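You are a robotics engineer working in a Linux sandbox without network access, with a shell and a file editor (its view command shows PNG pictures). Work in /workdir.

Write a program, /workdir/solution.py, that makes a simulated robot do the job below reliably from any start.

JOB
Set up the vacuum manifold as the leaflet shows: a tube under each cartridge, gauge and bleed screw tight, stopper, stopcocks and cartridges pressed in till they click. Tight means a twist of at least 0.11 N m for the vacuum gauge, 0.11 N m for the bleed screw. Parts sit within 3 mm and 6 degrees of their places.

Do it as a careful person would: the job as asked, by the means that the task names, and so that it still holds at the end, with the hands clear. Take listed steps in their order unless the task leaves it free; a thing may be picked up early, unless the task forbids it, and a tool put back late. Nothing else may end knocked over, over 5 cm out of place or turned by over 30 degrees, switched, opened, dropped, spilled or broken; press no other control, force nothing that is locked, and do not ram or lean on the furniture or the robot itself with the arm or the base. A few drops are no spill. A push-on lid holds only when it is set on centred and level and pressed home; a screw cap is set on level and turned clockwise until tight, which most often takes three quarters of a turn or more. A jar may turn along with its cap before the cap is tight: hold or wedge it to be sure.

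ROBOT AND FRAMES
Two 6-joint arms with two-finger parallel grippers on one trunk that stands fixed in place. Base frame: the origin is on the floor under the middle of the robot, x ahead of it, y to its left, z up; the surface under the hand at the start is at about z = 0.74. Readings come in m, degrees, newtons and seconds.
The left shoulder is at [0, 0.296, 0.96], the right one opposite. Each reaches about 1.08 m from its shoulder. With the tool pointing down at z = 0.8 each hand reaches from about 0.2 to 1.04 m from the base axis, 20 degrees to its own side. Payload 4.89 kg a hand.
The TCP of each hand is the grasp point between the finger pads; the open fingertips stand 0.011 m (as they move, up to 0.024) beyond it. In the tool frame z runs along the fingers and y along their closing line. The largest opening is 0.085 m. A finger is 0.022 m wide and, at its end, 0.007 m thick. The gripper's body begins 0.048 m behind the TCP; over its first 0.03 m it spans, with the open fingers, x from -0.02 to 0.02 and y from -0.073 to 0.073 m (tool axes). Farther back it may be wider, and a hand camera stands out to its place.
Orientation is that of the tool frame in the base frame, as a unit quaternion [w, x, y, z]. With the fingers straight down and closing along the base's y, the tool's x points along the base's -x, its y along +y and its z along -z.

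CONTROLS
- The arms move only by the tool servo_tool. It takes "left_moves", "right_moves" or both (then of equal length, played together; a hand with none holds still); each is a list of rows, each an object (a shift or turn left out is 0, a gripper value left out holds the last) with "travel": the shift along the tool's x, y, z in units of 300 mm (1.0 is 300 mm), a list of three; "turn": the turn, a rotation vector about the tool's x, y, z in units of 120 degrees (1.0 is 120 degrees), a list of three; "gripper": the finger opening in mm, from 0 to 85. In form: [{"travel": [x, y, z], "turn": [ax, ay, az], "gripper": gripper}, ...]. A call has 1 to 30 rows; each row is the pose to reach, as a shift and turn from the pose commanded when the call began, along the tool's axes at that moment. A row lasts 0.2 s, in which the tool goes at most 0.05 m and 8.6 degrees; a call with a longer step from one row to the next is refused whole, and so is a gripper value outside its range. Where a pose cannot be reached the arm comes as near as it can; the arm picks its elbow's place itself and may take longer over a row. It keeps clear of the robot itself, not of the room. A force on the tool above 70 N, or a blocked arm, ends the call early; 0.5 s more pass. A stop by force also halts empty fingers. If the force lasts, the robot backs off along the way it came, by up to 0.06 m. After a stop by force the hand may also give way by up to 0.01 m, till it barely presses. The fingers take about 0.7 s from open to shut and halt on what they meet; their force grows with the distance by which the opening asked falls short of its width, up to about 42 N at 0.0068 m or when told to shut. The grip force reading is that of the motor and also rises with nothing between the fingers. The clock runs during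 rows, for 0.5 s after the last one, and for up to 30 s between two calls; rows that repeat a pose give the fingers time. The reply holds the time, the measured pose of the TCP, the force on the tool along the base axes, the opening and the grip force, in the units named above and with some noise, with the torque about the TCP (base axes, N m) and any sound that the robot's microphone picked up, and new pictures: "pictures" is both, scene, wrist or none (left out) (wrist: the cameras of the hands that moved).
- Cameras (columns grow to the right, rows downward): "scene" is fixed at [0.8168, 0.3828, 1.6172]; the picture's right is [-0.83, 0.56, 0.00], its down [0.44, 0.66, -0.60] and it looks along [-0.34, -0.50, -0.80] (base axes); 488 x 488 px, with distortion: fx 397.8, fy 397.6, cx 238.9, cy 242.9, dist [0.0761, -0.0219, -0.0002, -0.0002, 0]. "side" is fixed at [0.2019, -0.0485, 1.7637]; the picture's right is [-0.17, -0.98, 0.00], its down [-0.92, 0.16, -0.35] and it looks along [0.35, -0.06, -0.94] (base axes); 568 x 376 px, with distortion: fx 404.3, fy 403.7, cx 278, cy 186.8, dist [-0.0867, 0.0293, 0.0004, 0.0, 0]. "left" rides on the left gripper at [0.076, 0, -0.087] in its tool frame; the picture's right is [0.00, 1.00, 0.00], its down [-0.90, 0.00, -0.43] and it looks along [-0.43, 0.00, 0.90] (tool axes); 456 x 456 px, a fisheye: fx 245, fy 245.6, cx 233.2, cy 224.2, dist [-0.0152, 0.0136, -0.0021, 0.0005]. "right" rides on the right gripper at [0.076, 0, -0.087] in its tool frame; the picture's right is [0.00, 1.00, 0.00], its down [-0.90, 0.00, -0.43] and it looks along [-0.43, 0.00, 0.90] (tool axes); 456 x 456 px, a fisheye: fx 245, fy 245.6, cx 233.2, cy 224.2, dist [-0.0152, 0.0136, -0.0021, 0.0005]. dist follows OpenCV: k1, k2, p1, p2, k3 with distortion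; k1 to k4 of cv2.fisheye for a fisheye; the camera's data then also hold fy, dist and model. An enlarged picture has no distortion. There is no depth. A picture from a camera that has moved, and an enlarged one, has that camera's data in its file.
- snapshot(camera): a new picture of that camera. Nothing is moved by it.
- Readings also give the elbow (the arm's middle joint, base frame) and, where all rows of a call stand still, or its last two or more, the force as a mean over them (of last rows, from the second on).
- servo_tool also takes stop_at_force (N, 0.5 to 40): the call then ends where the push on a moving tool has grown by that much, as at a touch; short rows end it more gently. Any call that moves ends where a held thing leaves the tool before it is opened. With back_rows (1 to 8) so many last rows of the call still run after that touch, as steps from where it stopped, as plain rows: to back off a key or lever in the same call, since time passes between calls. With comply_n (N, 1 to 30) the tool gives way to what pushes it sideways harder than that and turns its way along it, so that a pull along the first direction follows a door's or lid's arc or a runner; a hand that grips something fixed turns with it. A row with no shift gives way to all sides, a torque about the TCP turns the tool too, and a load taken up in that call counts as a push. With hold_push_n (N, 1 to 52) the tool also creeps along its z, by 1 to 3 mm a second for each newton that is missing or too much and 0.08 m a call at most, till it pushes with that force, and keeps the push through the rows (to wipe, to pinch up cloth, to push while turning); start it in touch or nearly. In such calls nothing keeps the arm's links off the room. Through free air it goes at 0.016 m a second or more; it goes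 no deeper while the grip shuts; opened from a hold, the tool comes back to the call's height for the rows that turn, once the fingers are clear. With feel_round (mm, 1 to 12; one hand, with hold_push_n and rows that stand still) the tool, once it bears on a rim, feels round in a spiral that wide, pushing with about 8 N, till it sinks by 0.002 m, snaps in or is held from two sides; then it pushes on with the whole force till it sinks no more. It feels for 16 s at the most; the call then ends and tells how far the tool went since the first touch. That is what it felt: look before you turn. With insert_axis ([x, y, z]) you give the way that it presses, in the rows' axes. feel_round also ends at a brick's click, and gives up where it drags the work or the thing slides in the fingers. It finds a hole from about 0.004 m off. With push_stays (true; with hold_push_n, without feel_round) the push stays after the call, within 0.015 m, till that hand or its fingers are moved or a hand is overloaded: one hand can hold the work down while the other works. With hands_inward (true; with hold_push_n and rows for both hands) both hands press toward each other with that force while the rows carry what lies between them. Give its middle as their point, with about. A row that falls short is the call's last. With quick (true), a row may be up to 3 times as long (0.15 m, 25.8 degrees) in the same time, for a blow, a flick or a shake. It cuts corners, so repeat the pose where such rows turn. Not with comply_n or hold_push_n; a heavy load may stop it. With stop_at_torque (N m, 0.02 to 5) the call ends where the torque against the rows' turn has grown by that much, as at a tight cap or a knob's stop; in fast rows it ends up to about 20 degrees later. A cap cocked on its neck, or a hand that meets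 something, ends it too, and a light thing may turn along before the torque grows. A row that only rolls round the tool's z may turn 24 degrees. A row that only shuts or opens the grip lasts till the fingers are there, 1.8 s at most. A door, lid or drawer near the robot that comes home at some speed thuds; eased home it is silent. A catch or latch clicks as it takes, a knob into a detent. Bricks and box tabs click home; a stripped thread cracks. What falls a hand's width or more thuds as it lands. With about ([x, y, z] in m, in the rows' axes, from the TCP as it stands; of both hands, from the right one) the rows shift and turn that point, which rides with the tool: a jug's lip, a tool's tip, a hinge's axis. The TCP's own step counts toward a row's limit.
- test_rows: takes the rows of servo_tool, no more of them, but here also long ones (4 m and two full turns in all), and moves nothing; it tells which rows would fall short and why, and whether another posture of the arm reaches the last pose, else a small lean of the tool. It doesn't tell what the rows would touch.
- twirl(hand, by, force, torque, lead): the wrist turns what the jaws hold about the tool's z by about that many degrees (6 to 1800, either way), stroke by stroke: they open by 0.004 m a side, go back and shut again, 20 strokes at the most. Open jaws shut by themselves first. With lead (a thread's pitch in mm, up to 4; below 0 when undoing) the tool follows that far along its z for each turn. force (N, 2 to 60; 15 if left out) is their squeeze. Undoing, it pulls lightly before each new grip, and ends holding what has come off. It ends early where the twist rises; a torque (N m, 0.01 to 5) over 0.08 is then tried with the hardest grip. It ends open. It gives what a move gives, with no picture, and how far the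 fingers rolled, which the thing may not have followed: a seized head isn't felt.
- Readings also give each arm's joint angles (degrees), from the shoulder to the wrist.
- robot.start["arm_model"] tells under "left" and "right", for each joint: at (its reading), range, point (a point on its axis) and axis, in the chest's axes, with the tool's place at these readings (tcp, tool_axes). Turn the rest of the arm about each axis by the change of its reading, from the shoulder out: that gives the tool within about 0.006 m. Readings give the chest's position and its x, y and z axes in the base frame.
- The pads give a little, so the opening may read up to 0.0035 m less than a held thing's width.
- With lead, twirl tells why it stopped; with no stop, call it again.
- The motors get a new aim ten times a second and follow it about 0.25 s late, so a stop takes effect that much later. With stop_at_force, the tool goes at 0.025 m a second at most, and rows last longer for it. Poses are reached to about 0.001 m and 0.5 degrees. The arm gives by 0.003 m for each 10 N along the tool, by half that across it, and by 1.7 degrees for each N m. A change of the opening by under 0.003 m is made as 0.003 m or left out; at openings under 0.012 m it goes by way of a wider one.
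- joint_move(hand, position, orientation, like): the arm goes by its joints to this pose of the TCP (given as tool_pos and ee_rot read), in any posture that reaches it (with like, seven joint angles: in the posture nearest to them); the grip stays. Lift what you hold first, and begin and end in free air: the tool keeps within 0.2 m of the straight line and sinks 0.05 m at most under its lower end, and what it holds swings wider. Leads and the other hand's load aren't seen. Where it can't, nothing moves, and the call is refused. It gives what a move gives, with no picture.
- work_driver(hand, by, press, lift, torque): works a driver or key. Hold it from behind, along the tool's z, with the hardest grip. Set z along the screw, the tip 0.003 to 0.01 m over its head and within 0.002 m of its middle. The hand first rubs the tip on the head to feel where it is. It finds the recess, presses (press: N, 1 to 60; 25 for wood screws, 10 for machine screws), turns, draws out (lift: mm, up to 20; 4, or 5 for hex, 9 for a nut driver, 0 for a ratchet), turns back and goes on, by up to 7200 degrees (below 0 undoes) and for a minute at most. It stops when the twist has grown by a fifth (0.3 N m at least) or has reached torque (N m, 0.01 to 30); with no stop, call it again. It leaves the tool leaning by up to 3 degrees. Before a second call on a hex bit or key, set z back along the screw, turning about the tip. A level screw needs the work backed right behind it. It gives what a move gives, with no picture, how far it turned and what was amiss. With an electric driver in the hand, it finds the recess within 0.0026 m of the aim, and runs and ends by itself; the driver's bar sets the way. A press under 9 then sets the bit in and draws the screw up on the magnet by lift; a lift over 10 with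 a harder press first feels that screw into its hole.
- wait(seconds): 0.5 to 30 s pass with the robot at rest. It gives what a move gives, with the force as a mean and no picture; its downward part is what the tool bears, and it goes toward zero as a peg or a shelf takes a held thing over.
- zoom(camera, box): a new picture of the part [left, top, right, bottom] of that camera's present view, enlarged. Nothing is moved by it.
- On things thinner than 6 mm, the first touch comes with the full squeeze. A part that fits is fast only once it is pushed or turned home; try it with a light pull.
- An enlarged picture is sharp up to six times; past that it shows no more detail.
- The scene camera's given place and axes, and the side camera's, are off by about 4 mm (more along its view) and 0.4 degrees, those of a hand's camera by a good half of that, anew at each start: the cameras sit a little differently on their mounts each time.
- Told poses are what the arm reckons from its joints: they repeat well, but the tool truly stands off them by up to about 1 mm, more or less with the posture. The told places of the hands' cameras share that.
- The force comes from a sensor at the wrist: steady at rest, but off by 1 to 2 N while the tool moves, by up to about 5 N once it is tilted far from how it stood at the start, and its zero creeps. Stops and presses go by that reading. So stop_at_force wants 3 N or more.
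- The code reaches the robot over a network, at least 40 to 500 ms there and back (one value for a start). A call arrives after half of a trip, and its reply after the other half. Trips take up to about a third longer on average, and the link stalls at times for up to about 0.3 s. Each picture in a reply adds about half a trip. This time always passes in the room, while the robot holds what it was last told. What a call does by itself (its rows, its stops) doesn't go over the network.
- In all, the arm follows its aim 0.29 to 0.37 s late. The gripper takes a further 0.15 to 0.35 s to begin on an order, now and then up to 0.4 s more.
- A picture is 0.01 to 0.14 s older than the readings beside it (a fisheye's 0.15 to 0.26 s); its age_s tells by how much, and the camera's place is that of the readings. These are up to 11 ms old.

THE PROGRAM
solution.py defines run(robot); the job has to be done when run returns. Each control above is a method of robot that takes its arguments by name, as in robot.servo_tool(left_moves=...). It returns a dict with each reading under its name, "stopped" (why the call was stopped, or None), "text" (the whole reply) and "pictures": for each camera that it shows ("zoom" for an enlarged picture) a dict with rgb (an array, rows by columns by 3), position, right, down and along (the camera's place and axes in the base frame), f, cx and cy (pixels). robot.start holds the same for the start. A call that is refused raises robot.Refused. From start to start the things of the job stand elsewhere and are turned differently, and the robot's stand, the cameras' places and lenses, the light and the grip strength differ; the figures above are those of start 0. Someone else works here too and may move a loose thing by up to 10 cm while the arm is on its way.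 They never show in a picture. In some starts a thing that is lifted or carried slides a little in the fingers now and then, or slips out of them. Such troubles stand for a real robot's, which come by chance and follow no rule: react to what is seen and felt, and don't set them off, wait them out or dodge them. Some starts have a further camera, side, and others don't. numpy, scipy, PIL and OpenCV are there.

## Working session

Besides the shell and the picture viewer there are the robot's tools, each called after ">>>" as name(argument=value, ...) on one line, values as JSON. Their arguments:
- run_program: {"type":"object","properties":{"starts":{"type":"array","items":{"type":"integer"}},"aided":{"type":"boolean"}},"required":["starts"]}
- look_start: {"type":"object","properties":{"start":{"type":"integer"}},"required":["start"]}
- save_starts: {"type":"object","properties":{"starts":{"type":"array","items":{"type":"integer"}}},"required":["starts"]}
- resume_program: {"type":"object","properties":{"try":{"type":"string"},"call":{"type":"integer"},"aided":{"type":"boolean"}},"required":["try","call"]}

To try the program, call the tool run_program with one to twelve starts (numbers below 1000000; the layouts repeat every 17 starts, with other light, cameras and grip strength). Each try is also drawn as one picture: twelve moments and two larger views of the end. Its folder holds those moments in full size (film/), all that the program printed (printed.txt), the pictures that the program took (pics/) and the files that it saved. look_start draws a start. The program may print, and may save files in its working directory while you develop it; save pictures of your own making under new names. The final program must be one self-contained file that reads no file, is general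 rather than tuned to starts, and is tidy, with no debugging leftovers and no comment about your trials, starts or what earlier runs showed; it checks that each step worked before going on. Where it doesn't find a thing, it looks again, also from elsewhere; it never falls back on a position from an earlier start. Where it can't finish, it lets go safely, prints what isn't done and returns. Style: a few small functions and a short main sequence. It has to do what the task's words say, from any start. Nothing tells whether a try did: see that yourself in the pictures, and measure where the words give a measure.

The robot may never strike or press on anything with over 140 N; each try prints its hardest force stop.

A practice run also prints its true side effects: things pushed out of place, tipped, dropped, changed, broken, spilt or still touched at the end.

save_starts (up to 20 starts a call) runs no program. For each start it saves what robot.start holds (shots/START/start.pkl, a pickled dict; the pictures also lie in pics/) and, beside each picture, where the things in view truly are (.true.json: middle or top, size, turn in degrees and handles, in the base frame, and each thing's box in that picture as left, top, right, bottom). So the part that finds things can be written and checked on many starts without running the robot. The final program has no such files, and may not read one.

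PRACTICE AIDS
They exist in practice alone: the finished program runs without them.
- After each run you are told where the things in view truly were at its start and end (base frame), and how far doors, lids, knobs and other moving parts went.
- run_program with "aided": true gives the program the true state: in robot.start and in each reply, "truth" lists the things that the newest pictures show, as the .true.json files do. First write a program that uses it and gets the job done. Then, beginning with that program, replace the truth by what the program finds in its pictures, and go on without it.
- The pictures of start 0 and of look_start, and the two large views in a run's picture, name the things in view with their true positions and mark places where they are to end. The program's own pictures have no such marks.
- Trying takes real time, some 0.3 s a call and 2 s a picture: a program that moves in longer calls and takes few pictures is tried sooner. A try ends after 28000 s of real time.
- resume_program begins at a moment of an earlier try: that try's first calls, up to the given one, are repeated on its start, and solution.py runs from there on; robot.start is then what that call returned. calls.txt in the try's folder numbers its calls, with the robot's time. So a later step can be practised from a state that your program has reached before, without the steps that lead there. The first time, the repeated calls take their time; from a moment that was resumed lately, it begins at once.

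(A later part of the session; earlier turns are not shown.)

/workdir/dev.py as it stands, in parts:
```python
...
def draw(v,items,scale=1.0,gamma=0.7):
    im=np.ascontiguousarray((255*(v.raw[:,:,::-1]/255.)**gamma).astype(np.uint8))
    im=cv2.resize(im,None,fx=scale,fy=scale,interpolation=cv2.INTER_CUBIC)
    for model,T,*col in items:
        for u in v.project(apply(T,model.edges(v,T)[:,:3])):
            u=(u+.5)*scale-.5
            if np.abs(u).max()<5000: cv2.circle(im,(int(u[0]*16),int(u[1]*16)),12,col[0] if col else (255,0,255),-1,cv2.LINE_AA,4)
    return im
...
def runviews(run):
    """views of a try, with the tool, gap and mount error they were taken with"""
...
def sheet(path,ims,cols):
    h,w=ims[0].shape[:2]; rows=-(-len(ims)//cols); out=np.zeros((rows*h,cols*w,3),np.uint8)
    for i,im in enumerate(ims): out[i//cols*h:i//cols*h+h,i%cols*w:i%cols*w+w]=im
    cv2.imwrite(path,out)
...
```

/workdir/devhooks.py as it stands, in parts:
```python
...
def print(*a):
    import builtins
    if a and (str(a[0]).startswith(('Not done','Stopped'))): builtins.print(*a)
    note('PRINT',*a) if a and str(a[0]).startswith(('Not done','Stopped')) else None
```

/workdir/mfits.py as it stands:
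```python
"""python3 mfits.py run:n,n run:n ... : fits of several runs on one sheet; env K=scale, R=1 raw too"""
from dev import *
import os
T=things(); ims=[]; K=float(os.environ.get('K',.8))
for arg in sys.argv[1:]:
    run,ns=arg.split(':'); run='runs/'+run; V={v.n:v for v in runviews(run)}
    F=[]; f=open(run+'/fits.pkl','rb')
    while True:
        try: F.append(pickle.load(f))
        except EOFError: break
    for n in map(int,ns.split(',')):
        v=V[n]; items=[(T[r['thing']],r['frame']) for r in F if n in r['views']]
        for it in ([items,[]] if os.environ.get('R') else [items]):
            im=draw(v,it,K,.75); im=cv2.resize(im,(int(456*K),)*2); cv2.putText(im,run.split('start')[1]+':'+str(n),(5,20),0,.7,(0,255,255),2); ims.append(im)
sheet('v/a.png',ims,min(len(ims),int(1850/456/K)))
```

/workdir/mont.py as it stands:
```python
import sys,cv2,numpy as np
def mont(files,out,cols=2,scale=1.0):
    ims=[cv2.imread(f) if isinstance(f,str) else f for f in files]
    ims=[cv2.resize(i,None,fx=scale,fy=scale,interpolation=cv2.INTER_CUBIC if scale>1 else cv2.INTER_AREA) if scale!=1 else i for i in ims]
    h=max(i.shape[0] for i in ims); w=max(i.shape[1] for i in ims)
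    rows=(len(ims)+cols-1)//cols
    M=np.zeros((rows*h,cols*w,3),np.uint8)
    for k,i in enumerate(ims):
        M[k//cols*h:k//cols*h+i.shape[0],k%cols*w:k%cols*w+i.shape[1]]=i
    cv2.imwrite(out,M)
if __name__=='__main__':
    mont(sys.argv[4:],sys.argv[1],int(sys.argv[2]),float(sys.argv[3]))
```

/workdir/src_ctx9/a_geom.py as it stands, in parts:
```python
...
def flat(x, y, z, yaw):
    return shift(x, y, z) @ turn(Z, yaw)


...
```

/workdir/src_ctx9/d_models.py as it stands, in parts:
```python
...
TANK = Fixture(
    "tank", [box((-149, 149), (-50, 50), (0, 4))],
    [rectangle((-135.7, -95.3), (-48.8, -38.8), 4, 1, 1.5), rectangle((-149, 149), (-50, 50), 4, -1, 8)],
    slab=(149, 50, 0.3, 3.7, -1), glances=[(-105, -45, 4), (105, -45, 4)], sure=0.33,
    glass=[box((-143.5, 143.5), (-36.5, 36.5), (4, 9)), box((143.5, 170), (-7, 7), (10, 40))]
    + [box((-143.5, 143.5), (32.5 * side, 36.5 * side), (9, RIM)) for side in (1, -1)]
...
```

View /workdir/v/a.png

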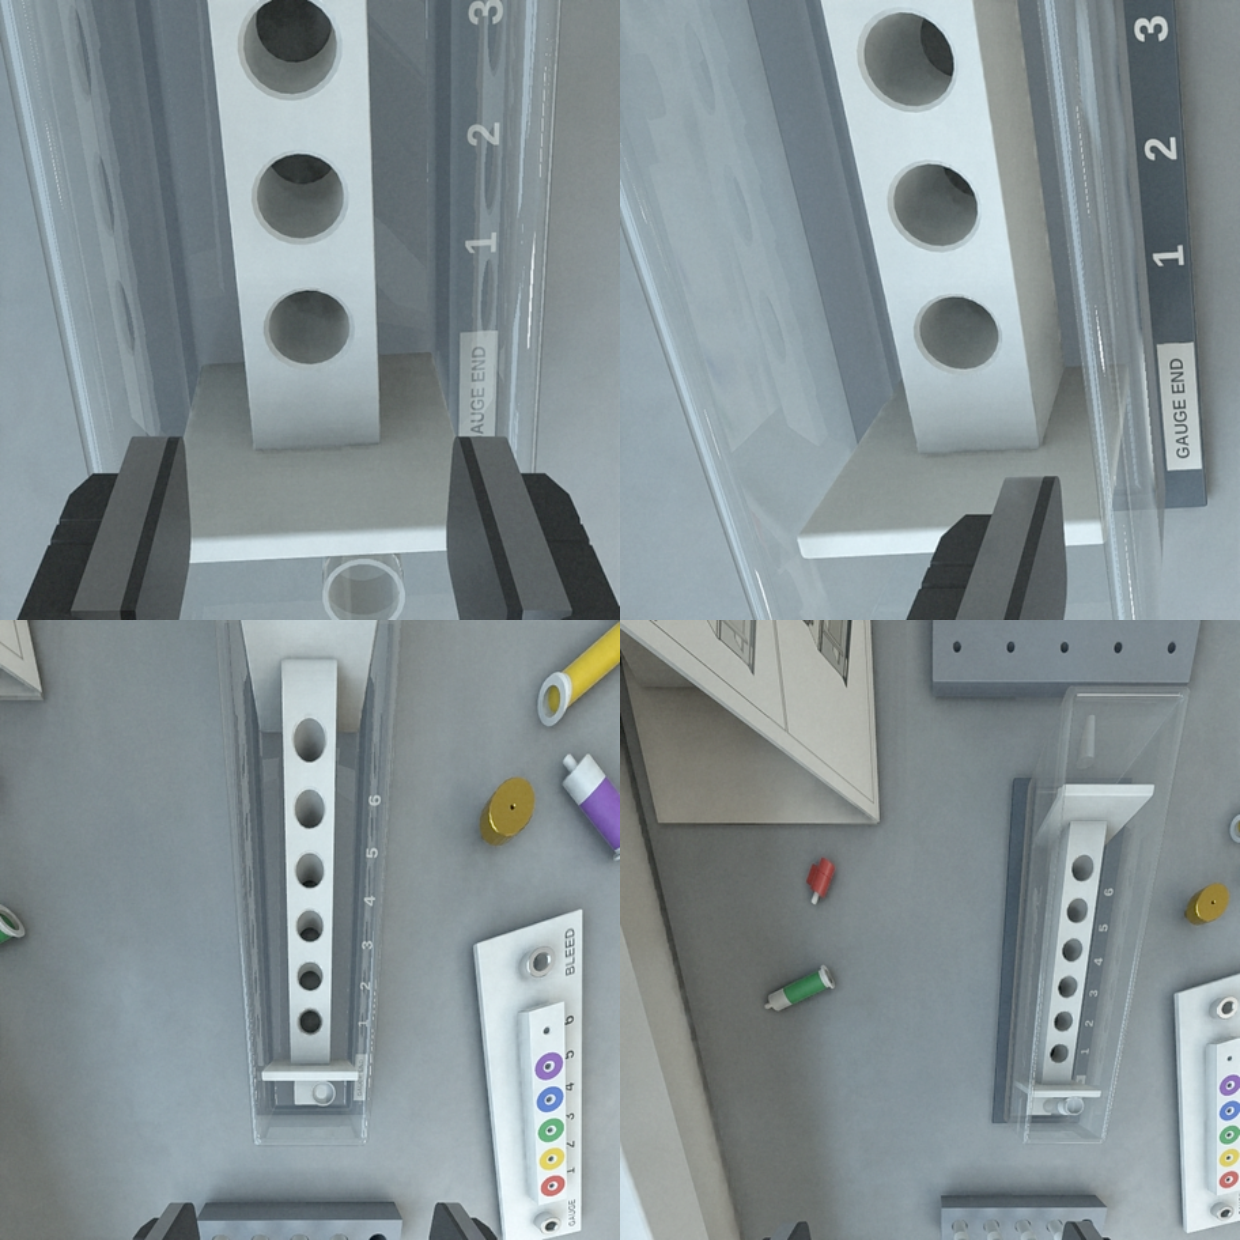

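```bash
cd /workdir && T=1 ./lg 032_start70 "===== rack" 32 170; echo; T=1 ./lg 032_start46 "===== rack" 60 170 | grep -v "^## touch" | sed -n 12,52p; ./tr 031 | grep -c rack; ./tr 030 | grep rack; ./tr 029 | grep rack
```

```text
## ===== rack call 36 t 123.40
## plan rack right seat w 6 less 0 room 40.90 (763.1 -157.1 817.2 176.9 180.0)
37 135.9s r n10 -> (762.7 -157.6 862.0 177.0 179.9) gap 36.0 F[ 0.7 0.2 -0.5] T[-0.04 0.11 0. ] 
## measure rack 0.78 3 (768.5 -57.7 740.0 86.8 0.0) was (768.6 -56.3 740.0 86.9 0.0)
## plan rack right seat w 6 less 0 room 40.73 (762.9 -158.6 817.2 176.8 180.0)
40 137.7s r n3 -> (762.2 -158.5 862.2 177.0 179.9) gap 26.0 F[1.3 0.2 0. ] T[-0.03 0.18 0.01] 
41 140.0s r n8 saf=8 -> (762.9 -158.7 824.6 177.0 179.9) gap 26.0 F[ 0.3 -0.7 -0.5] T[0.1 0.04 0.02] 
42 141.9s r n6 saf=6 -> (762.7 -158.5 817.3 177.0 179.9) gap 26.0 F[ 0.1 -0.6 -0.4] T[0.08 0.02 0.02] 
43 143.6s r n2 -> (762.8 -158.6 817.4 176.9 179.9) gap 6.0 F[ 0.2 -0.5 -0.3] T[ 0.04 0.01 -0.02] 
44 144.9s r n3 -> (762.7 -158.9 830.8 177.0 179.8) gap 6.0 F[ 0.3 -0.8 -2.2] T[-0.06 0.05 -0.02] 
45 146.8s r n6 -> (762.9 -158.5 876.0 177.0 179.7) gap 6.0 F[ 0.9 0.3 -2.3] T[-0.23 0.14 -0.01] 
46 149.0s r n7 -> (664.1 -193.9 941.5 179.7 179.7) gap 6.0 F[ 0.6 0.3 -1.8] T[-0.22 0.09 0. ] 
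## carrier tank 0.60 (664.2 -92.2 740.8 -89.9 0.0) d[-0.6 0.1 0.8 | -0.0 0.0 0.2] rivals 0.30 0.32
49 150.8s r n3 -> (664.6 -193.1 927.2 -179.8 179.7) gap 6.0 F[ 0.9 -0.1 -2. ] T[-0.17 0.13 0.01] 
## held rack 0.80 0.80 d[0.5 -0.1 0.3 | 0.2 0.5 0.1] gap 6.00
52 153.0s r n3 -> (664.6 -193.6 919.5 -179.7 179.6) gap 6.0 F[ 1.1 -0.3 -3. ] T[-0.13 0.16 0.01] 
53 154.1s r n2 -> (664.2 -192.3 935.0 -179.8 176.9) gap 6.0 F[ 0.5 0.3 -1.9] T[-0.23 0.07 -0.03] 
54 161.0s r n30 -> (664.6 -192.6 920.7 -180.0 176.7) gap 7.5 F[0.5 0.3 0.8] T[-0.1 0.06 0. ] 
55 162.3s r n3 -> (663.5 -189.1 919.6 -180.0 176.8) gap 7.5 F[ 0. 0.9 -0.7] T[-0.18 0.04 -0.01] 
56 163.7s r n16 saf=5 -> (663.6 -188.8 919.5 -180.0 176.4) gap 7.5 F[ 1.1 0.8 -0.6] T[-0.08 0.07 -0.01] STOP 4 force |
## touch rack 14.81
57 165.7s r n6 -> (664.4 -192.2 923.0 -180.0 177.5) gap 7.5 F[ 0.9 1.1 -2.5] T[-0.32 0.15 -0.02] 
58 167.2s r n18 saf=5 -> (664.2 -191.9 920.8 -180.0 177.5) gap 7.5 F[ 0.4 0. -1.7] T[-0.15 0.07 0.01] STOP 5 force |
## touch rack 16.11
59 169.1s r n6 -> (664.9 -186.6 924.7 -180.0 177.2) gap 7.5 F[ 0.3 0.2 -2.1] T[-0.17 0.04 0. ] 
60 171.2s r n19 saf=5 -> (664.9 -186.8 919.0 -180.0 177.2) gap 7.5 F[ 1.2 1.1 -0.5] T[-0.24 0.14 0.02] STOP 7 force |
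## touch rack 14.31
61 173.1s r n6 -> (665.2 -188.5 923.0 -179.5 176.7) gap 7.3 F[-2.2 0.7 -1.9] T[-0.13 0.36 -0.08] 
62 174.8s r n18 saf=5 -> (665.1 -189.1 919.8 -179.7 176.6) gap 7.3 F[-0.4 0.6 -0.1] T[-0.22 0.16 -0.02] STOP 5 force |
## touch rack 15.11
63 176.7s r n6 -> (663.2 -189.5 923.9 -179.8 177.1) gap 7.3 F[ 0.5 0.6 -2.1] T[-0.23 0.09 -0.01] 
64 178.5s r n19 saf=5 -> (663.5 -189.3 920.2 -179.8 177.2) gap 7.3 F[ 0. -0.2 -1.9] T[-0.11 0.01 -0.01] STOP 6 force |

44 145.9s r n17 -> (773.5 -32.6 1051.5 -88.9 179.8) gap 5.9 F[ 0.4 -0.5 -1.5] T[ 0.08 0.25 -0.01] 
45 150.2s r n17 -> (702.7 55.3 942.0 -177.9 179.8) gap 5.9 F[ 0.6 0.2 -1.2] T[0.15 0.1 0. ] 
## carrier tank 0.53 (702.0 -45.3 740.6 -88.9 0.0) d[0.1 -4.2 0.6 | 0.0 -0.0 -0.7] rivals 0.33 0.35
48 152.4s r n3 -> (699.9 55.5 927.6 -178.9 179.6) gap 5.9 F[ 0.8 -0.3 -1. ] T[0.25 0.11 0.02] 
## held rack 0.76 0.76 d[-0.2 0.7 2.2 | 0.3 -0.5 0.0] gap 5.90
51 155.1s r n3 -> (700.5 55.9 918.2 -179.0 179.3) gap 5.9 F[ 0.1 -0.1 -1.1] T[ 0.18 -0.01 -0.01] 
52 156.4s r n2 -> (700.8 54.8 933.2 -178.8 177.2) gap 5.9 F[ 0.1 0.1 -2. ] T[ 0.17 -0.01 -0.03] 
53 163.3s r n30 -> (700.1 54.6 918.5 -179.7 178.1) gap 5.9 F[ 0.2 -0.1 1.2] T[-0.2 0.21 -0.11] 
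54 164.7s r n3 -> (700.3 53.3 919.3 -179.4 177.6) gap 5.9 F[-1. 4.8 3.1] T[-0.35 0.08 -0.19] 
55 167.6s r n16 saf=5 -> (700.8 50.7 910.1 -179.3 179.4) gap 6.3 F[0.9 0.7 1.5] T[-0.43 0.1 -0.03] STOP 10 force |
56 169.6s r n6 -> (700.6 49.2 914.6 -179.0 178.0) gap 6.3 F[ 0. -0.3 2.7] T[-0.92 0.06 -0.14] 
57 171.3s r n13 saf=5 -> (701.1 49.6 913.0 -179.1 178.9) gap 6.3 F[0.3 0.1 1.4] T[-0.39 0.03 -0.03] STOP 5 force |
58 173.4s r n6 -> (700.2 53.8 918.2 -179.0 177.6) gap 5.9 F[0.3 0.5 2.5] T[-0.51 0.06 0.02] 
59 177.3s r n15 saf=5 -> (701.3 53.3 900.7 -179.2 178.3) gap 7.6 F[1.1 2.3 5.6] T[-0.97 0.16 -0.06] 
60 179.2s r n5 -> (701.0 58.2 891.0 -179.2 178.8) gap 7.6 F[ 2.1 -2. 3.7] T[-0.76 0.06 0.04] 
61 182.5s r n12 saf=6 -> (701.4 59.3 835.8 -179.2 178.4) gap 13.2 F[ 3.1 -0.3 6.2] T[-1.1 0.05 0.02] 
62 183.9s r n12 saf=5 -> (701.6 59.2 836.0 -179.2 177.3) gap 12.9 F[1.4 1.3 3. ] T[-0.64 0.1 -0.04] STOP 3 force |
63 186.1s r n6 -> (701.4 56.6 842.2 -179.1 178.6) gap 12.5 F[4.5 3.1 4.4] T[-1.09 -0.04 0. ] 
64 188.2s r n16 saf=5 -> (701.4 55.9 837.4 -179.2 177.4) gap 12.5 F[1.5 1. 3.1] T[-0.6 0.03 -0.02] STOP 7 force |
65 190.2s r n6 -> (701.6 58.9 842.0 -179.0 178.2) gap 12.5 F[ 3.2 -2.4 3.7] T[-1.06 -0.01 0.06] 
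66 192.5s r n17 saf=5 -> (701.7 59.7 836.8 -179.0 177.4) gap 12.5 F[1.4 1. 2.3] T[-0.57 0.06 0.02] STOP 8 force |
67 194.6s r n6 -> (701.9 58.2 842.2 -179.0 178.3) gap 11.9 F[0.6 2. 3.8] T[-1.07 0.23 -0.05] 
68 196.6s r n17 saf=5 -> (701.9 57.8 837.3 -179.0 177.2) gap 11.9 F[1.3 1. 2.4] T[-0.56 0.11 -0.01] STOP 7 force |
69 198.7s r n6 -> (700.6 57.5 842.8 -178.7 178.0) gap 11.9 F[ 5.8 -0.7 3.2] T[-1.02 -0.16 0.12] 
70 201.0s r n17 saf=5 -> (700.6 57.3 838.4 -178.8 177.2) gap 11.9 F[1.7 0.8 2. ] T[-0.59 0.06 0.02] STOP 8 force |
71 203.1s r n6 -> (702.0 56.5 843.2 -179.0 178.4) gap 11.9 F[ 0.4 -0.2 3.9] T[-1.05 0.28 -0.1 ] 
72 205.3s r n18 saf=5 -> (701.9 56.2 838.3 -179.0 177.5) gap 11.9 F[0.7 1.1 2.5] T[-0.59 0.17 0. ] STOP 7 force |
73 207.4s r n6 -> (700.7 58.4 844.3 -178.8 178.1) gap 11.6 F[ 4.2 -3. 3.3] T[-0.91 -0.12 0.11] 
74 209.6s r n18 saf=5 -> (700.7 59.2 839.4 -178.7 177.4) gap 11.6 F[1.5 1.3 2.7] T[-0.56 0.05 0.01] STOP 7 force |
75 211.7s r n6 -> (700.5 56.8 844.5 -178.8 178.3) gap 11.6 F[7.4 2.7 2.8] T[-0.87 -0.21 0.17] 
76 213.9s r n18 saf=5 -> (700.4 56.4 839.5 -178.8 177.3) gap 11.6 F[1.8 1.1 2.2] T[-0.61 0.09 0.02] STOP 8 force |
77 216.0s r n6 -> (702.4 59.5 844.6 -178.9 178.3) gap 11.6 F[-0.3 -2. 3.4] T[-0.87 0.14 -0.06] 
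78 218.2s r n18 saf=5 -> (701.9 59.6 839.4 -178.9 177.5) gap 11.6 F[1. 0.5 2.2] T[-0.45 0.21 0. ] STOP 7 force |
79 221.7s r n13 -> (702.3 58.2 924.3 -178.8 178.4) gap 5.9 F[ 0.3 0.1 -1.7] T[ 0.16 0.02 -0.01] 
## TROUBLE the rack caught on its way in
80 223.2s r n3 -> (700.5 54.8 939.3 -179.3 179.6) gap 5.9 F[ 0.6 -0.1 -2. ] T[ 0.19 0.07 -0.03] 
## carrier tank 0.52 (701.9 -45.1 740.7 -89.0 0.0) d[-0.1 -0.1 0.0 | -0.0 0.0 -0.0] rivals 0.30 0.36
1
```

```bash
cd /workdir && cat src/g_plan.py; grep -h "^## measure tube" runs/03[012]*/log.txt | awk '{print $5}' | sort -n | uniq -c | tr '\n' ' '
```

```text
# ---------------------------------------------------------------- choosing grasps

HOVER = 45


@functools.cache
def grasps_across(part, low, high, width):
    """Grasps on a stretch of a part that come from its +x side, square or at a slant."""
    pad = np.array([(x, 0, z) for x in range(-11, 12) for z in range(-37, 1)])
    girth = max(section[0] for section in part.sections) + 1.5
    free_from = max(spot(grasp.pose, z=fingertip(grasp.width))[2] for grasp in part.tops) - 1
    grasps = []
    for lean, depth in itertools.product(range(-90, 91, 15), (3, 4.5, 5.5, 7, 11, 15)):
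        slant = turn(Y, lean - 90)
        across, _, along = apply(slant, pad).T
        sink = -depth - across.min()
        beside, on_axis = along[np.abs(across + sink) < girth], along[np.abs(across + sink + 2.2) < 0.7]
        for offset in np.linspace(high - beside.max(), low + 1 - beside.min(), 2 if lean or high - low < 10 else 5):
            contact = min(high, on_axis.max() + offset) - max(low, on_axis.min() + offset)
            if contact > 4.5:
                grasps.append(Grasp(shift(sink, 0, offset) @ slant @ shift(z=-fingertip(width)), width, width + 10,
                                    40 / contact + 30 / min(depth, 8) + 30 / width,
                                    "pass" if beside.max() + offset < free_from else "shift"))
    return grasps


def grasps_by_ends(part):
    return [Grasp(shift(-depth, aside, part.length / 2) @ turn(Y, -90) @ turn(Z, 90) @ shift(z=-fingertip(part.length)),
                  part.length, min(85, part.length + 11), 10 + abs(aside) + 30 / depth, "shift")
            for depth in (3, 5, 7) for aside in (0, -4, 4, -7.5, 7.5)]


def grasps_over_fin(part):
    """Grasps across body and fin of a stopcock that rests on both."""
    square = [grasp for high in (22, 28, 31) for grasp in grasps_across(part, high - 15, high, 20)
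              if grasp.pose[0, 2] < -0.99 and spot(grasp.pose, z=fingertip(20))[0] < -5]
    return [grasp._replace(pose=turn(Z, roll * side) @ shift(y=-3.4 * side) @ grasp.pose, cost=grasp.cost + 40)
            for side in (1, -1) for roll in (110, 118, 102) for grasp in square]


def all_grasps(thing, frame):
    """The grasps on a thing that come from above as it lies."""
    grasps = list(thing.tops)
    if isinstance(thing, Part):
        up = np.degrees(np.arctan2(frame[2, 1], frame[2, 0]))
        rolls = ROUND[::2] if abs(frame[2, 2]) > 0.7 else (0, -12, 12, -25, 25, -40, 40)
        sides = [grasp for hold in thing.holds for grasp in grasps_across(thing, *hold)] + grasps_by_ends(thing)
        sides = [grasp._replace(pose=spin @ grasp.pose) for spin in (turn(Z, up + roll) for roll in rolls) for grasp in sides]
        sides += grasps_over_fin(thing) if thing.fin else []
        grasps += [grasp._replace(pose=grasp.pose @ flip) for flip in (np.eye(4), turn(Z, 180)) for grasp in sides]
    return [grasp for grasp in grasps if frame[2, :3] @ grasp.pose[:3, 2] < -0.6]


def grasp_room(thing, frame, grasp, solids):
    """The clearance of the fingers from other things as they come and shut; below 0 if they don't get there."""
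    tool, own = frame @ grasp.pose, placed(thing.solids, frame)
    least = gripper_room(tool, grasp.opening, solids)
    if least < 0 or gripper_room(tool, grasp.width + 1, own) < 0.2:
        return -1
    for back in (0, 8, 18, 30):
        if gripper_room(tool @ shift(z=-back), grasp.opening, own) < 1:
            return -1
        least = min(least, gripper_room(tool @ shift(z=-back), grasp.opening, solids))
    return least


def upright_over(part, frame, tool):
    """The pose nearest to the tool's in which the fingers point straight down round a part's top."""
    return frame_along(-Z, tool[:3, 0], spot(frame @ part.tops[0].pose))


def placement(bench, hand, thing, held, opening):
    """The best pose of the tool with the thing in its seat, or None. The camera looks along the row."""
    seat, solids = bench.seat_of(thing), bench.solids(without=thing)
    toward = bench.at[thing.seat.carrier][:3, 0] * (-1 if thing is BLEED else 1)
    tools = [seat @ turn(Z, yaw) @ inv(held) for yaw in thing.seat.yaws]
    tools.sort(key=lambda tool: angle_between(tool, hand.park) + 400 * norm(tool[:3, 0] - toward))
    for margin, tool in itertools.product((2.5, 0.5), tools):
        poses = [tool, shift(z=thing.seat.rise + 20) @ tool] + [upright_over(thing, seat, tool)] * (thing in SCREWS)
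        if all(hand.arm_fits(step, solids) for step in poses) and gripper_room(tool, opening, solids) > margin:
            return tool
    return None


def meeting(bench, giver, part, held, width, margin=1):
    """A grasp for the other hand and a pose of the part at which that can take it over, or None."""
    taker, giving, solids = giver.other, inv(held), bench.solids(without=part)
    fingers = placed(gripper(round(width)) + gripper(round(width + 10))[:4], giving)
    toward, tank = bench.at[part.seat.carrier][:3, 0], bench.at[TANK][:3, 3]
    options = []
    for grasp in part.tops:
        seated = bench.seat_of(part) @ grasp.pose
        options.append((grasp.cost + 25 * abs(grasp.pose[:3, 1] @ giving[:3, 1])
                        - (10 * seated[:3, 0] @ toward if part.fin else 0), grasp))
    for _, grasp in sorted(options, key=lambda option: option[0]):
        if (min(gripper_room(grasp.pose, gap, fingers) for gap in (grasp.width, grasp.opening)) < margin
                or gripper_room(grasp.pose, grasp.width + 1, part.solids) < 0.2
                or placement(bench, taker, part, inv(grasp.pose), grasp.opening) is None):
            continue
        facing = (giving[:3, 2] - grasp.pose[:3, 2]) * giver.chain.side
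        upright = inv(frame_along(facing, giving[:3, 2] + grasp.pose[:3, 2], part.middle))
        for height, ahead, roll, swing in itertools.product(
                (100, 150, 220), (-170, -230), (0, 25, -25, 60, -60, 90, -90, 180), (0, 25, -25)):
            place = np.array([tank[0] + ahead, -40, TABLE + height])
            frame = shift(*place) @ turn(Z, swing) @ turn(Y, -roll) @ frame_along(Y, -Z) @ upright
            give, take = frame @ giving, frame @ grasp.pose
            ends = [(giver, give), (giver, give @ shift(z=-HOVER)), (taker, take), (taker, take @ shift(z=-2 * HOVER))]
            if (all(hand.chain.reaches(tool) for hand, tool in ends)
                    and all(hand.arm_fits(tool, solids) and gripper_room(tool, 40, solids) > 20 for hand, tool in ends)
                    and taker.arm_fits(take, giver.body(give))):
                return grasp, frame
    return None


def choose_grasp(bench, thing):
    """The hand and the grasp that suit a thing best as it lies, if any."""
    frame = bench.at[thing]
    lowest = lowest_of(thing, frame)
    level = lowest if isinstance(thing, Part) and abs(lowest - TABLE) < 4 else TABLE
    solids = bench.solids(without=thing, level=level - 0.5)
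    table, others = solids[:1], solids[1:]
    options = []
    for grasp in all_grasps(thing, frame):
        tool = frame @ grasp.pose
        if apply(tool, skin(gripper(round(grasp.width, 1))[:4]))[:, 2].min() > level + 0.8:
            missed = sum(apart(tool, miss) < 10 and angle_between(tool, miss) < 12 for miss in bench.misses)
            options += [(grasp.cost + effort(hand, tool) + 0.5 * (180 - tilt_of(tool)) + 30 * missed, hand, grasp)
                        for hand in bench.hands if hand.chain.reaches(tool)]
    options.sort(key=lambda option: option[0])
    near = {hand: solids + hand.other.body(hand.other.park) for hand in bench.hands}

    @functools.cache
    def room(index, opening):
        _, hand, grasp = options[index]
        tool, grasp = frame @ grasp.pose, grasp._replace(opening=opening)
        if not all(hand.arm_fits(tool @ shift(z=-back), near[hand]) for back in (0, HOVER)):
            return -1
        least = grasp_room(thing, frame, grasp, others) if gripper_room(tool, opening, table) > 1 else -1
        hover = hand.chain.joints(tool @ shift(z=-HOVER))
        return least if least > 0 and hand.room_along([hover], bench.solids(), opening + 10) > 2 else -1

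    for use, margin, narrower in (("seat", 2.5, 0), ("seat", 1, 0), ("pass", 2.5, 0), ("pass", 1.2, 0),
                                  ("shift", 2.5, 0), ("shift", 1.2, 0), ("shift", 1.2, 4.5)):
        for index, (_, hand, grasp) in enumerate(options):
            if use not in (grasp.use, "shift") or room(index, grasp.opening - narrower) < margin:
                continue
            if (use == "seat" and placement(bench, hand, thing, inv(grasp.pose), grasp.opening) is not None
                    or use == "pass" and meeting(bench, hand, thing, inv(grasp.pose), grasp.width) or use == "shift"):
                note('plan', thing.name, hand.name, use, 'w', grasp.width, 'less', narrower, 'room', float(room(index, grasp.opening - narrower)), brief(frame @ grasp.pose))  # DEV
                return hand, grasp._replace(use=use, opening=grasp.opening - narrower)
    return None, None


def choose_neighbour(bench, part):
    """A loose part right beside this one that can be taken away, if any."""
    points = apply(bench.at[part], skin(part.solids))
    distances = {other: clearance(points, bench.hiders([other])) for other in FITTINGS
                 if other in bench.at and other is not part and other not in bench.seated}
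    return next((other for other in sorted(distances, key=distances.get)
                 if distances[other] < 22 and bench.misses_near(other) <= 2 and choose_grasp(bench, other)[0]), None)


def freeing_moves(bench, part):
    """Moves along the table that take a part away from its neighbours, best first."""
    points = apply(bench.at[part], skin(part.solids))
    things = bench.solids(without=part)[1 + len(bench.room):]
    fixed = bench.fixed()

    def freedom(move):
        return min(clearance(points + move, things), 22) + clearance(points + move, bench.room, reach=150) / 5

    moves = []
    for angle, length in itertools.product(range(0, 360, 15), (25, 50, 80, 110)):
        move = spot(turn(Z, angle), length)
        swept = points + np.linspace(0, move, 12)[:, None]
        if clearance(swept, fixed) > max(min(clearance(points, fixed), 1) - 2, -6) and freedom(move) > freedom(0) + 5:
            brush = min(clearance(swept, things), 0)
            moves.append((freedom(move) + 2 * brush - length / 10, move * min(1, 50 / length)))
    return [move for _, move in sorted(moves, key=lambda item: -item[0])]


def choose_push(bench, part):
    """A hand, its pose with the shut fingertips beside a part and a move that shoves that to a freer place, if any."""
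    solids, fixed = bench.solids(without=part), bench.fixed()
    middle, points = middle_of(part, bench.at[part]), apply(bench.at[part], skin(part.solids))
    pokes = from_above((0, 0, 0), 0, 0) + from_above((0, 0, 0), 0, 0, leans=(20, 40), aside=11)
    tips = apply(np.array([poke.pose for poke in pokes]), skin(gripper(0)[:2]))
    for depth, move in itertools.product((3, -3.5), freeing_moves(bench, part)):
        way = unit(move)
        behind = ((middle - points) @ way)[np.abs((middle - points) @ np.cross(Z, way)) < 12].max()
        options = []
        for poke, tip in zip(pokes, tips):
            tip = tip[tip[:, 2] < 14]
            tool = shift(*middle - depth * Z - way * (behind + (tip @ way).max() + 2.5)) @ poke.pose
            options += [(poke.cost + effort(hand, tool) + 30 * abs(tool[:3, 0] @ way), hand, tool) for hand in bench.hands]
        for _, hand, tool in sorted(options, key=lambda option: option[0]):
            steps = [tool @ shift(z=-HOVER)] + [shift(*move * share) @ tool for share in (0, 0.33, 0.67, 1.1)]
            if (all(map(hand.chain.reaches, steps)) and gripper_room(tool, 0, solids) > 1.2
                    and all(hand.arm_fits(step, solids) and gripper_room(step, 0, fixed) > 1.2 for step in steps)):
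                note('push', part.name, hand.name, brief(tool), move)  # DEV
                return hand, tool, move
    return None
      1 0.19       2 0.25       1 0.27       2 0.32       3 0.33       1 0.34       2 0.40       1 0.41       1 0.43       3 0.53       1 0.54       4 0.55       8 0.56      23 0.57      25 0.58      21 0.59      31 0.60      27 0.61      16 0.62      23 0.63      11 0.64       3 0.65       2 0.66 
```

```bash
cd /workdir && ls runs/032_start46 | grep -v state_; for r in runs/032_*; do echo $r $(grep -m1 "## carrier tank" $r/log.txt | cut -c16-) "|" $(grep -m1 "## seated rack" $r/log.txt | cut -c16-) ; done; K=0.8 python3 mfits.py 032_start46:47 032_start70:48
```

```text
calls.txt
film
film.png
fits.pkl
log.txt
pics
printed.txt
solution.py
views.pkl
runs/032_start39 0.64 (610.5 -30.3 741.4 yaw -91.2 tilt 0.0) d[-0.6 -0.8 1.4 | -0.0 0.0 0.1] rivals 0.32 0.35 | 0.82 d[0.1 -0.5 -0.5 | -0.3 0.1 0.0]
runs/032_start40 0.64 (663.2 -39.1 741.4 yaw -90.1 tilt 0.0) d[-0.5 -1.0 1.4 | -0.0 0.0 -0.0] rivals 0.29 0.36 | 0.80 d[-0.4 0.1 0.6 | 0.4 -0.0 -0.0]
runs/032_start46 0.53 (702.0 -45.3 740.6 yaw -88.9 tilt 0.0) d[0.1 -4.2 0.6 | 0.0 -0.0 -0.7] rivals 0.33 0.35 | 0.72 d[-1.3 -0.8 1.6 | -2.5 0.7 0.6]
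runs/032_start48 0.57 (724.0 -21.7 741.2 yaw -89.1 tilt 0.0) d[-0.2 -1.9 1.2 | 0.0 -0.0 -0.3] rivals 0.27 0.35 | 0.77 d[0.1 1.5 0.1 | 0.2 -0.2 0.0]
runs/032_start52 0.66 (632.1 -21.8 740.5 yaw -90.2 tilt 0.0) d[1.4 1.2 0.5 | -0.0 0.0 0.2] rivals 0.23 0.37 | 0.78 d[0.9 -0.2 0.2 | 0.7 0.0 -0.0]
runs/032_start58 0.52 (710.7 -21.8 740.5 yaw -88.8 tilt 0.0) d[-1.0 -1.3 0.5 | -0.0 -0.0 -0.5] rivals 0.28 0.33 | 0.78 d[-0.7 0.9 1.4 | 0.4 0.5 0.2]
runs/032_start59 0.52 (712.2 -40.7 740.2 yaw -90.8 tilt 0.0) d[1.2 -2.1 0.2 | -0.0 0.0 -0.6] rivals 0.25 0.36 | 0.79 d[-1.7 -0.2 2.7 | -0.5 0.4 0.6]
runs/032_start60 0.18 (603.9 -40.8 740.0 yaw -90.4 tilt 0.0) d[1.8 -3.7 0.0 | 0.0 0.0 0.9] rivals 0.25 0.14 | 0.74 d[-0.1 1.8 0.6 | -0.0 -0.4 0.1]
runs/032_start62 0.53 (670.1 -83.7 740.4 yaw -92.3 tilt 0.0) d[0.1 -1.2 0.4 | 0.0 0.0 -0.7] rivals 0.23 0.28 | 0.79 d[-0.3 -0.7 0.6 | -0.0 0.4 0.1]
runs/032_start67 0.61 (612.5 -38.6 741.5 yaw -89.7 tilt 0.0) d[-1.6 -1.1 1.5 | -0.0 0.0 0.0] rivals 0.27 0.32 | 0.78 d[-0.1 -0.3 0.3 | 0.1 -0.2 -0.1]
runs/032_start68 0.57 (616.6 -14.7 741.3 yaw -91.6 tilt 0.0) d[-0.2 -1.4 1.3 | -0.0 0.0 0.1] rivals 0.22 0.29 | 0.76 d[-0.1 -0.3 -0.2 | -0.2 -0.1 -0.0]
runs/032_start70 0.60 (664.2 -92.2 740.8 yaw -89.9 tilt 0.0) d[-0.6 0.1 0.8 | -0.0 0.0 0.2] rivals 0.30 0.32 | 0.74 d[-0.6 0.1 -0.9 | 0.0 0.5 -0.1]
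```

View /workdir/v/a.png

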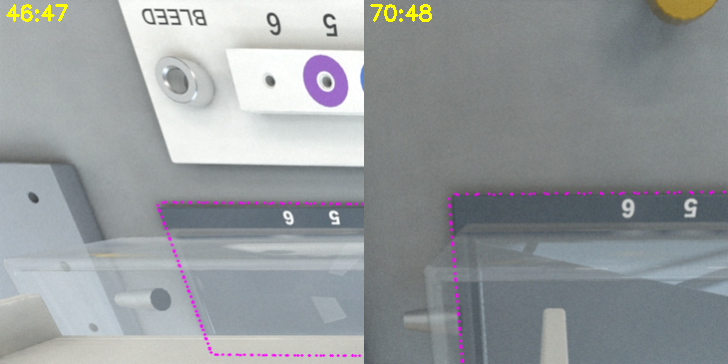

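```bash
cd /workdir && for s in 46 58 59 62 70 40; do echo $s; grep "## carrier tank" runs/032_start$s/log.txt | cut -c1-70| sed -n '1p;$p'; grep "## carrier rack" runs/032_start$s/log.txt | cut -c1-70| sed -n '1p;3p;5p'; grep -m1 "## carrier lid" runs/032_start$s/log.txt | cut -c1-70; done; cat > t_tmp.py <<'E'
from dev import *
V={v.n:v for v in runviews('runs/032_start46')}
T=flat(705.2,-45.3,740,-88.0); F=flat(702.0,-45.3,740.6,-88.9)
ims=[draw(V[n],[(TANK,T,(0,255,0)),(TANK,F)],1.5) for n in (46,47)]
sheet('v/a.png',ims,2)
for n in (46,47): print(V[n].eye, V[n].hand.eye, V[n].told[:3,3])
E
python3 t_tmp.py
```

```text
46
## carrier tank 0.53 (702.0 -45.3 740.6 yaw -88.9 tilt 0.0) d[0.1 -4.2
## carrier tank 0.41 (704.5 -46.3 740.2 yaw -89.0 tilt 0.0) d[-2.2 -1.
## carrier rack 0.86 (704.9 -46.2 749.9 yaw -88.8 tilt 0.0) d[2.5 3.8 
## carrier rack 0.81 (705.0 -46.8 750.4 yaw -88.8 tilt 0.0) d[-0.0 0.3
## carrier rack 0.67 (705.7 -47.2 749.6 yaw -88.9 tilt 0.0) d[-0.4 0.6
## carrier lid 0.88 (705.0 -46.9 831.4 yaw -88.4 tilt 0.0) d[0.9 -0.3 
58
## carrier tank 0.52 (710.7 -21.8 740.5 yaw -88.8 tilt 0.0) d[-1.0 -1.
## carrier tank 0.49 (711.4 -23.6 740.9 yaw -88.9 tilt 0.0) d[-0.7 -1.
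## carrier rack 0.87 (712.2 -22.7 750.3 yaw -88.9 tilt 0.0) d[1.7 0.5 
## carrier rack 0.83 (712.5 -23.3 750.3 yaw -89.0 tilt 0.0) d[0.8 -0.1
## carrier rack 0.72 (713.6 -23.5 749.9 yaw -88.6 tilt 0.0) d[0.5 0.5 
## carrier lid 0.91 (712.6 -21.5 831.1 yaw -88.4 tilt 0.0) d[0.6 -0.1 
59
## carrier tank 0.52 (712.2 -40.7 740.2 yaw -90.8 tilt 0.0) d[1.2 -2.1
## carrier tank 0.45 (714.4 -41.0 739.5 yaw -90.8 tilt 0.0) d[-2.5 -0.
## carrier rack 0.88 (714.1 -41.3 749.8 yaw -90.3 tilt 0.0) d[2.2 2.2 
## carrier rack 0.81 (714.8 -41.9 750.1 yaw -90.6 tilt 0.0) d[0.4 0.5 
## carrier rack 0.73 (715.0 -41.9 749.8 yaw -90.6 tilt 0.0) d[0.4 0.2 
## carrier lid 0.88 (714.0 -40.7 830.5 yaw -90.4 tilt 0.0) d[0.1 -1.0 
62
## carrier tank 0.53 (670.1 -83.7 740.4 yaw -92.3 tilt 0.0) d[0.1 -1.2
## carrier tank 0.47 (670.2 -83.2 740.7 yaw -91.7 tilt 0.0) d[-1.7 -1.
## carrier rack 0.88 (671.4 -83.6 750.0 yaw -91.5 tilt 0.0) d[-0.4 0.6
## carrier rack 0.82 (671.8 -84.4 750.1 yaw -91.4 tilt 0.0) d[0.6 0.3 
## carrier rack 0.70 (672.0 -85.2 749.5 yaw -91.1 tilt 0.0) d[0.3 0.1 
## carrier lid 0.88 (670.7 -83.3 830.8 yaw -91.7 tilt 0.0) d[-0.2 -0.5
70
## carrier tank 0.60 (664.2 -92.2 740.8 yaw -89.9 tilt 0.0) d[-0.6 0.1
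## carrier tank 0.61 (664.1 -92.5 741.8 yaw -90.0 tilt 0.0) d[0.3 0.1 
## carrier rack 0.83 (666.4 -92.7 750.1 yaw -90.0 tilt 0.0) d[-0.4 2.4
## carrier rack 0.82 (666.2 -92.6 750.3 yaw -90.1 tilt 0.0) d[-0.0 0.3
40
## carrier tank 0.64 (663.2 -39.1 741.4 yaw -90.1 tilt 0.0) d[-0.5 -1.
## carrier tank 0.59 (664.7 -40.1 740.6 yaw -89.9 tilt 0.0) d[-0.3 0.4
## carrier rack 0.87 (664.2 -38.7 749.6 yaw -90.0 tilt 0.0) d[-0.8 1.1
## carrier rack 0.80 (664.1 -39.3 749.9 yaw -89.8 tilt 0.0) d[0.3 0.3 
## carrier rack 0.66 (664.2 -40.8 750.4 yaw -89.8 tilt 0.0) d[0.5 -0.2
## carrier lid 0.89 (664.3 -41.4 829.6 yaw -90.1 tilt 0.0) d[0.7 -0.3 
[ 627.14   49.8  1025.12] [ 75.87  -2.61 -82.98] [ 627.1   53.1 1028.6]
[ 627.14   49.8  1025.12] [ 75.87  -2.61 -82.98] [ 627.3   53.6 1028.2]
```

View /workdir/v/a.png

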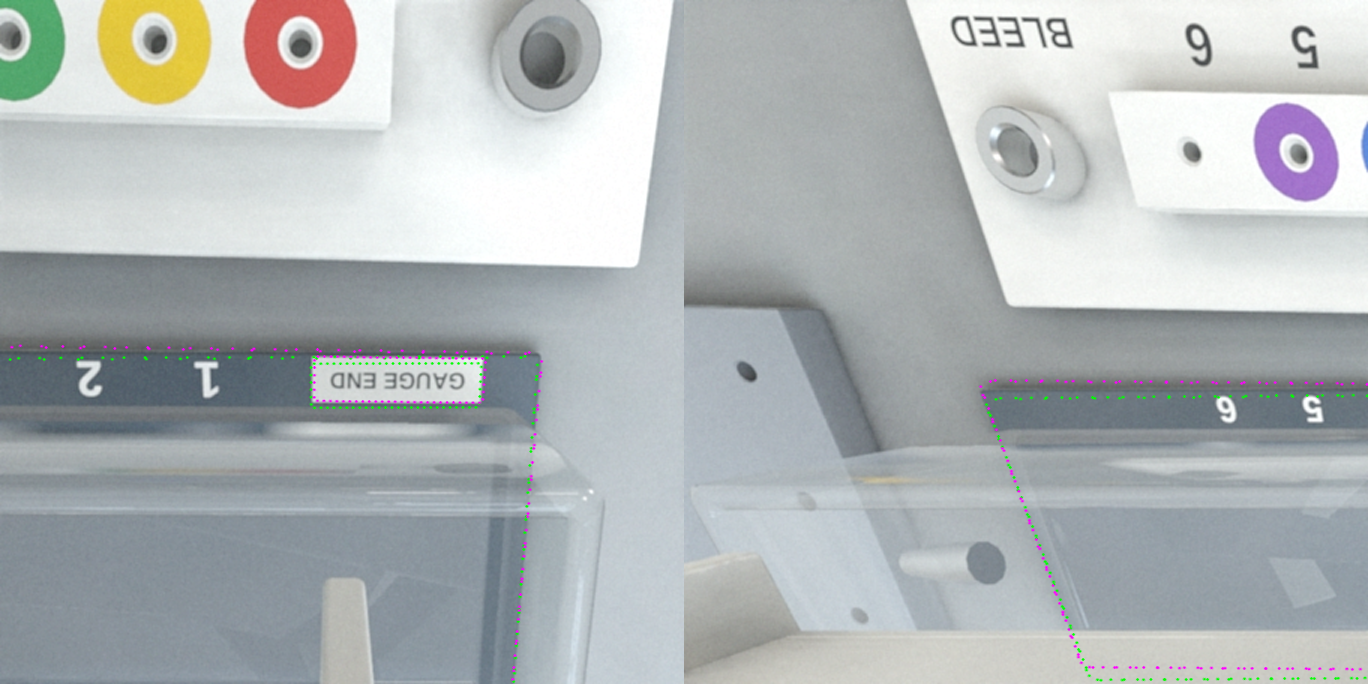

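```bash
cd /workdir && grep -n "zoom" runs/032_start70/log.txt | awk '{print $1}' | cut -d: -f2 | awk '$1>45 && $1<125' | tr '\n' ' '; K=0.9 python3 mfits.py 032_start70:50,51,77,78
```

```text
47 48 50 51 75 76 78 79 103 104 106 107 Traceback (most recent call last):
  File "/workdir/mfits.py", line 12, in <module>
    v=V[n]; items=[(T[r['thing']],r['frame']) for r in F if n in r['views']]
      ~^^^
KeyError: 77
```

View /workdir/v/a.png

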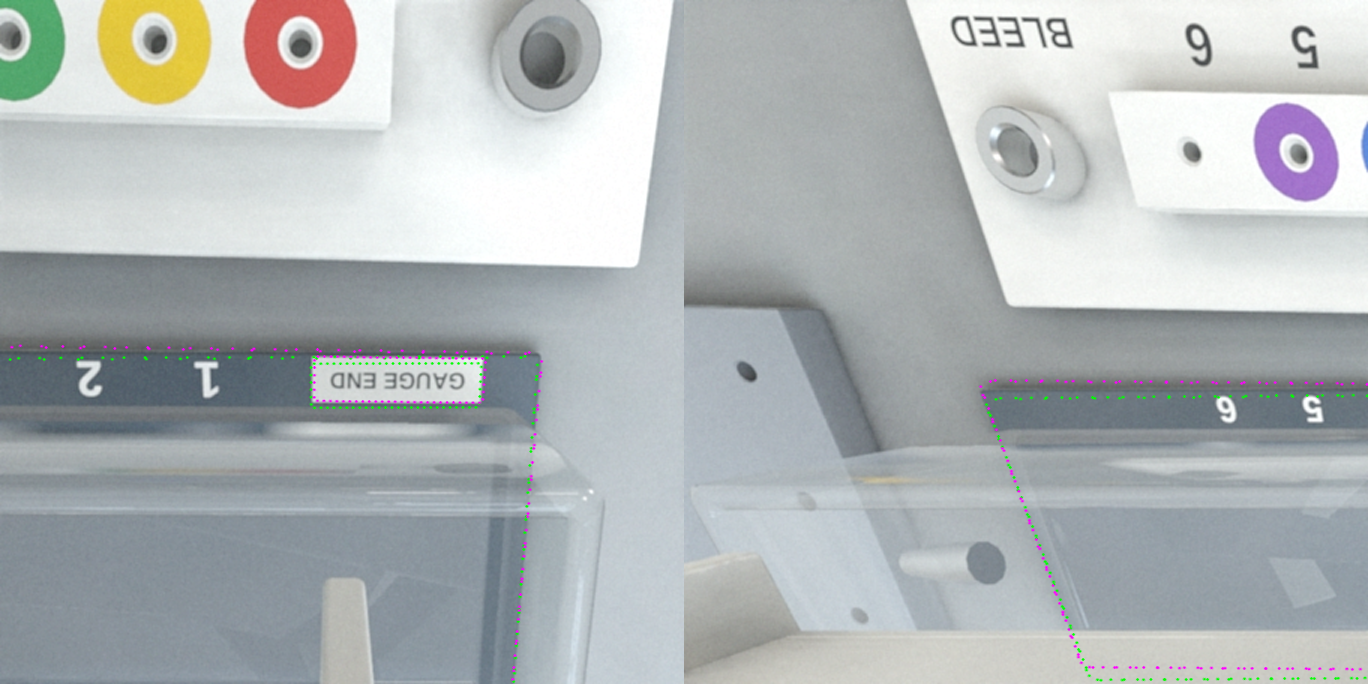

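```bash
cd /workdir && K=0.9 python3 mfits.py 032_start70:50,51,78,79
```

```text
(no output)
```

View /workdir/v/a.png

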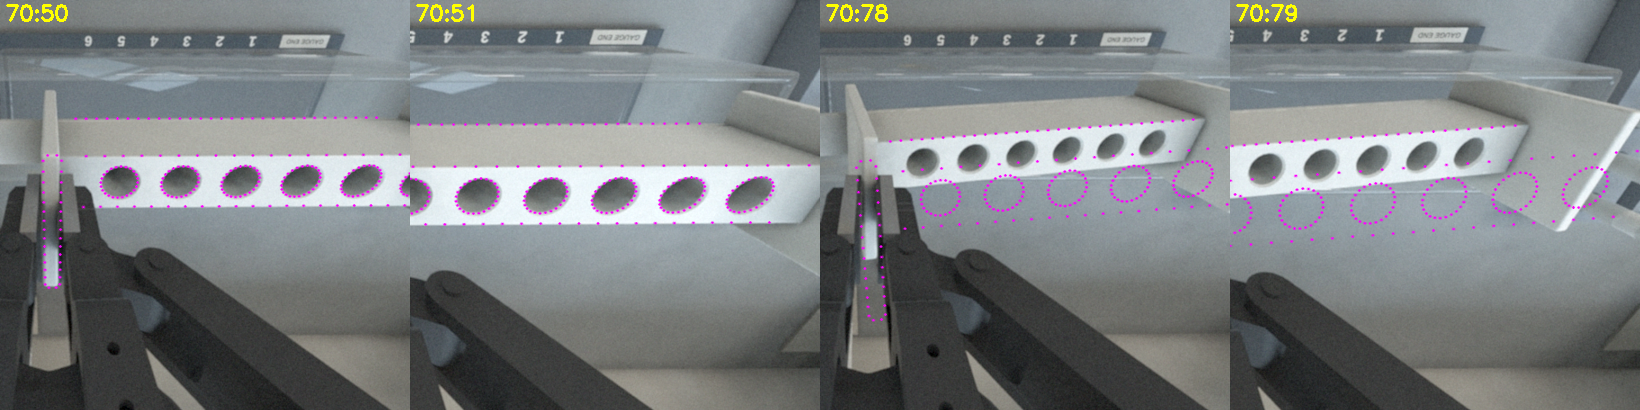

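```bash
cd /workdir && cat t_tank2.py; grep -h "^## held \(rack\|lid\)" runs/03[012]*/log.txt | awk '{print $3, $5}' | sort | uniq -c | tr '\n' ' '; echo; for r in runs/03[012]*; do awk '/## held rack/{f=1} /## seated rack|TROUBLE/{f=0} f && / gap /{for(i=1;i<=NF;i++) if($i=="gap" && $(i+1)<20 && $(i+1)>m) m=$(i+1)} END{printf "%s ", m}' $r/log.txt; done
```

```text
from dev import *
import re
ims=[]
for run in sorted(glob.glob('runs/030_*')+glob.glob('runs/031_*')):
    try: F=[r for r in runfits(run) if r['thing']=='tank']
    except: continue
    V={v.n:v for v in runviews(run)}
    H=[r for r in runfits(run) if r['thing'] in('rack','lid')]
    for r in F[:1]+F[-1:]:
        h=[x for x in H if x['views'][0]>r['views'][0]][0]; th=things()[h['thing']]
        views=[V[n] for n in r['views']]; hv=V[h['views'][0]]
        hid=placed(th.solids,views[0].tool@inv(hv.tool)@h['frame'])
        f=r['frame']; out=[]
        for sl in (5,0.7):
            g,s=fit(views,TANK,shift(z=740-f[2,3])@f,(9,9,sl,0,0,20),(6,4,2.5,1.5,.8,.5),hid); out.append('%s %.2f'%(brief(g)[:-10],s))
        print(run[5:],th.name,brief(f)[:-10],'|',*out)
      3 lid 0.75       1 lid 0.76       1 lid 0.77       1 lid 0.78       2 lid 0.79       6 lid 0.80       1 lid 0.81       3 lid 0.82       1 lid 0.83       2 lid 0.84       1 lid 0.85       3 lid 0.86       1 lid 0.87       2 lid 0.88       2 lid 0.89       1 lid 0.91       1 rack 0.14       1 rack 0.15       1 rack 0.74       2 rack 0.75       1 rack 0.76       3 rack 0.77       3 rack 0.78       4 rack 0.79       7 rack 0.80       1 rack 0.81       5 rack 0.82       4 rack 0.83       3 rack 0.84       3 rack 0.85 
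6.00 6.00 6.00 6.00 6.00 6.4 6.00 6.10 6.00 6.00 6.00 6.10 5.90 6.00 6.00 6.00 6.5 6.4  6.3    5.90 6.10 6.10 13.2 6.00 6.00 6.00 6.4 6.10 6.10 6.00 6.00 7.5 
```

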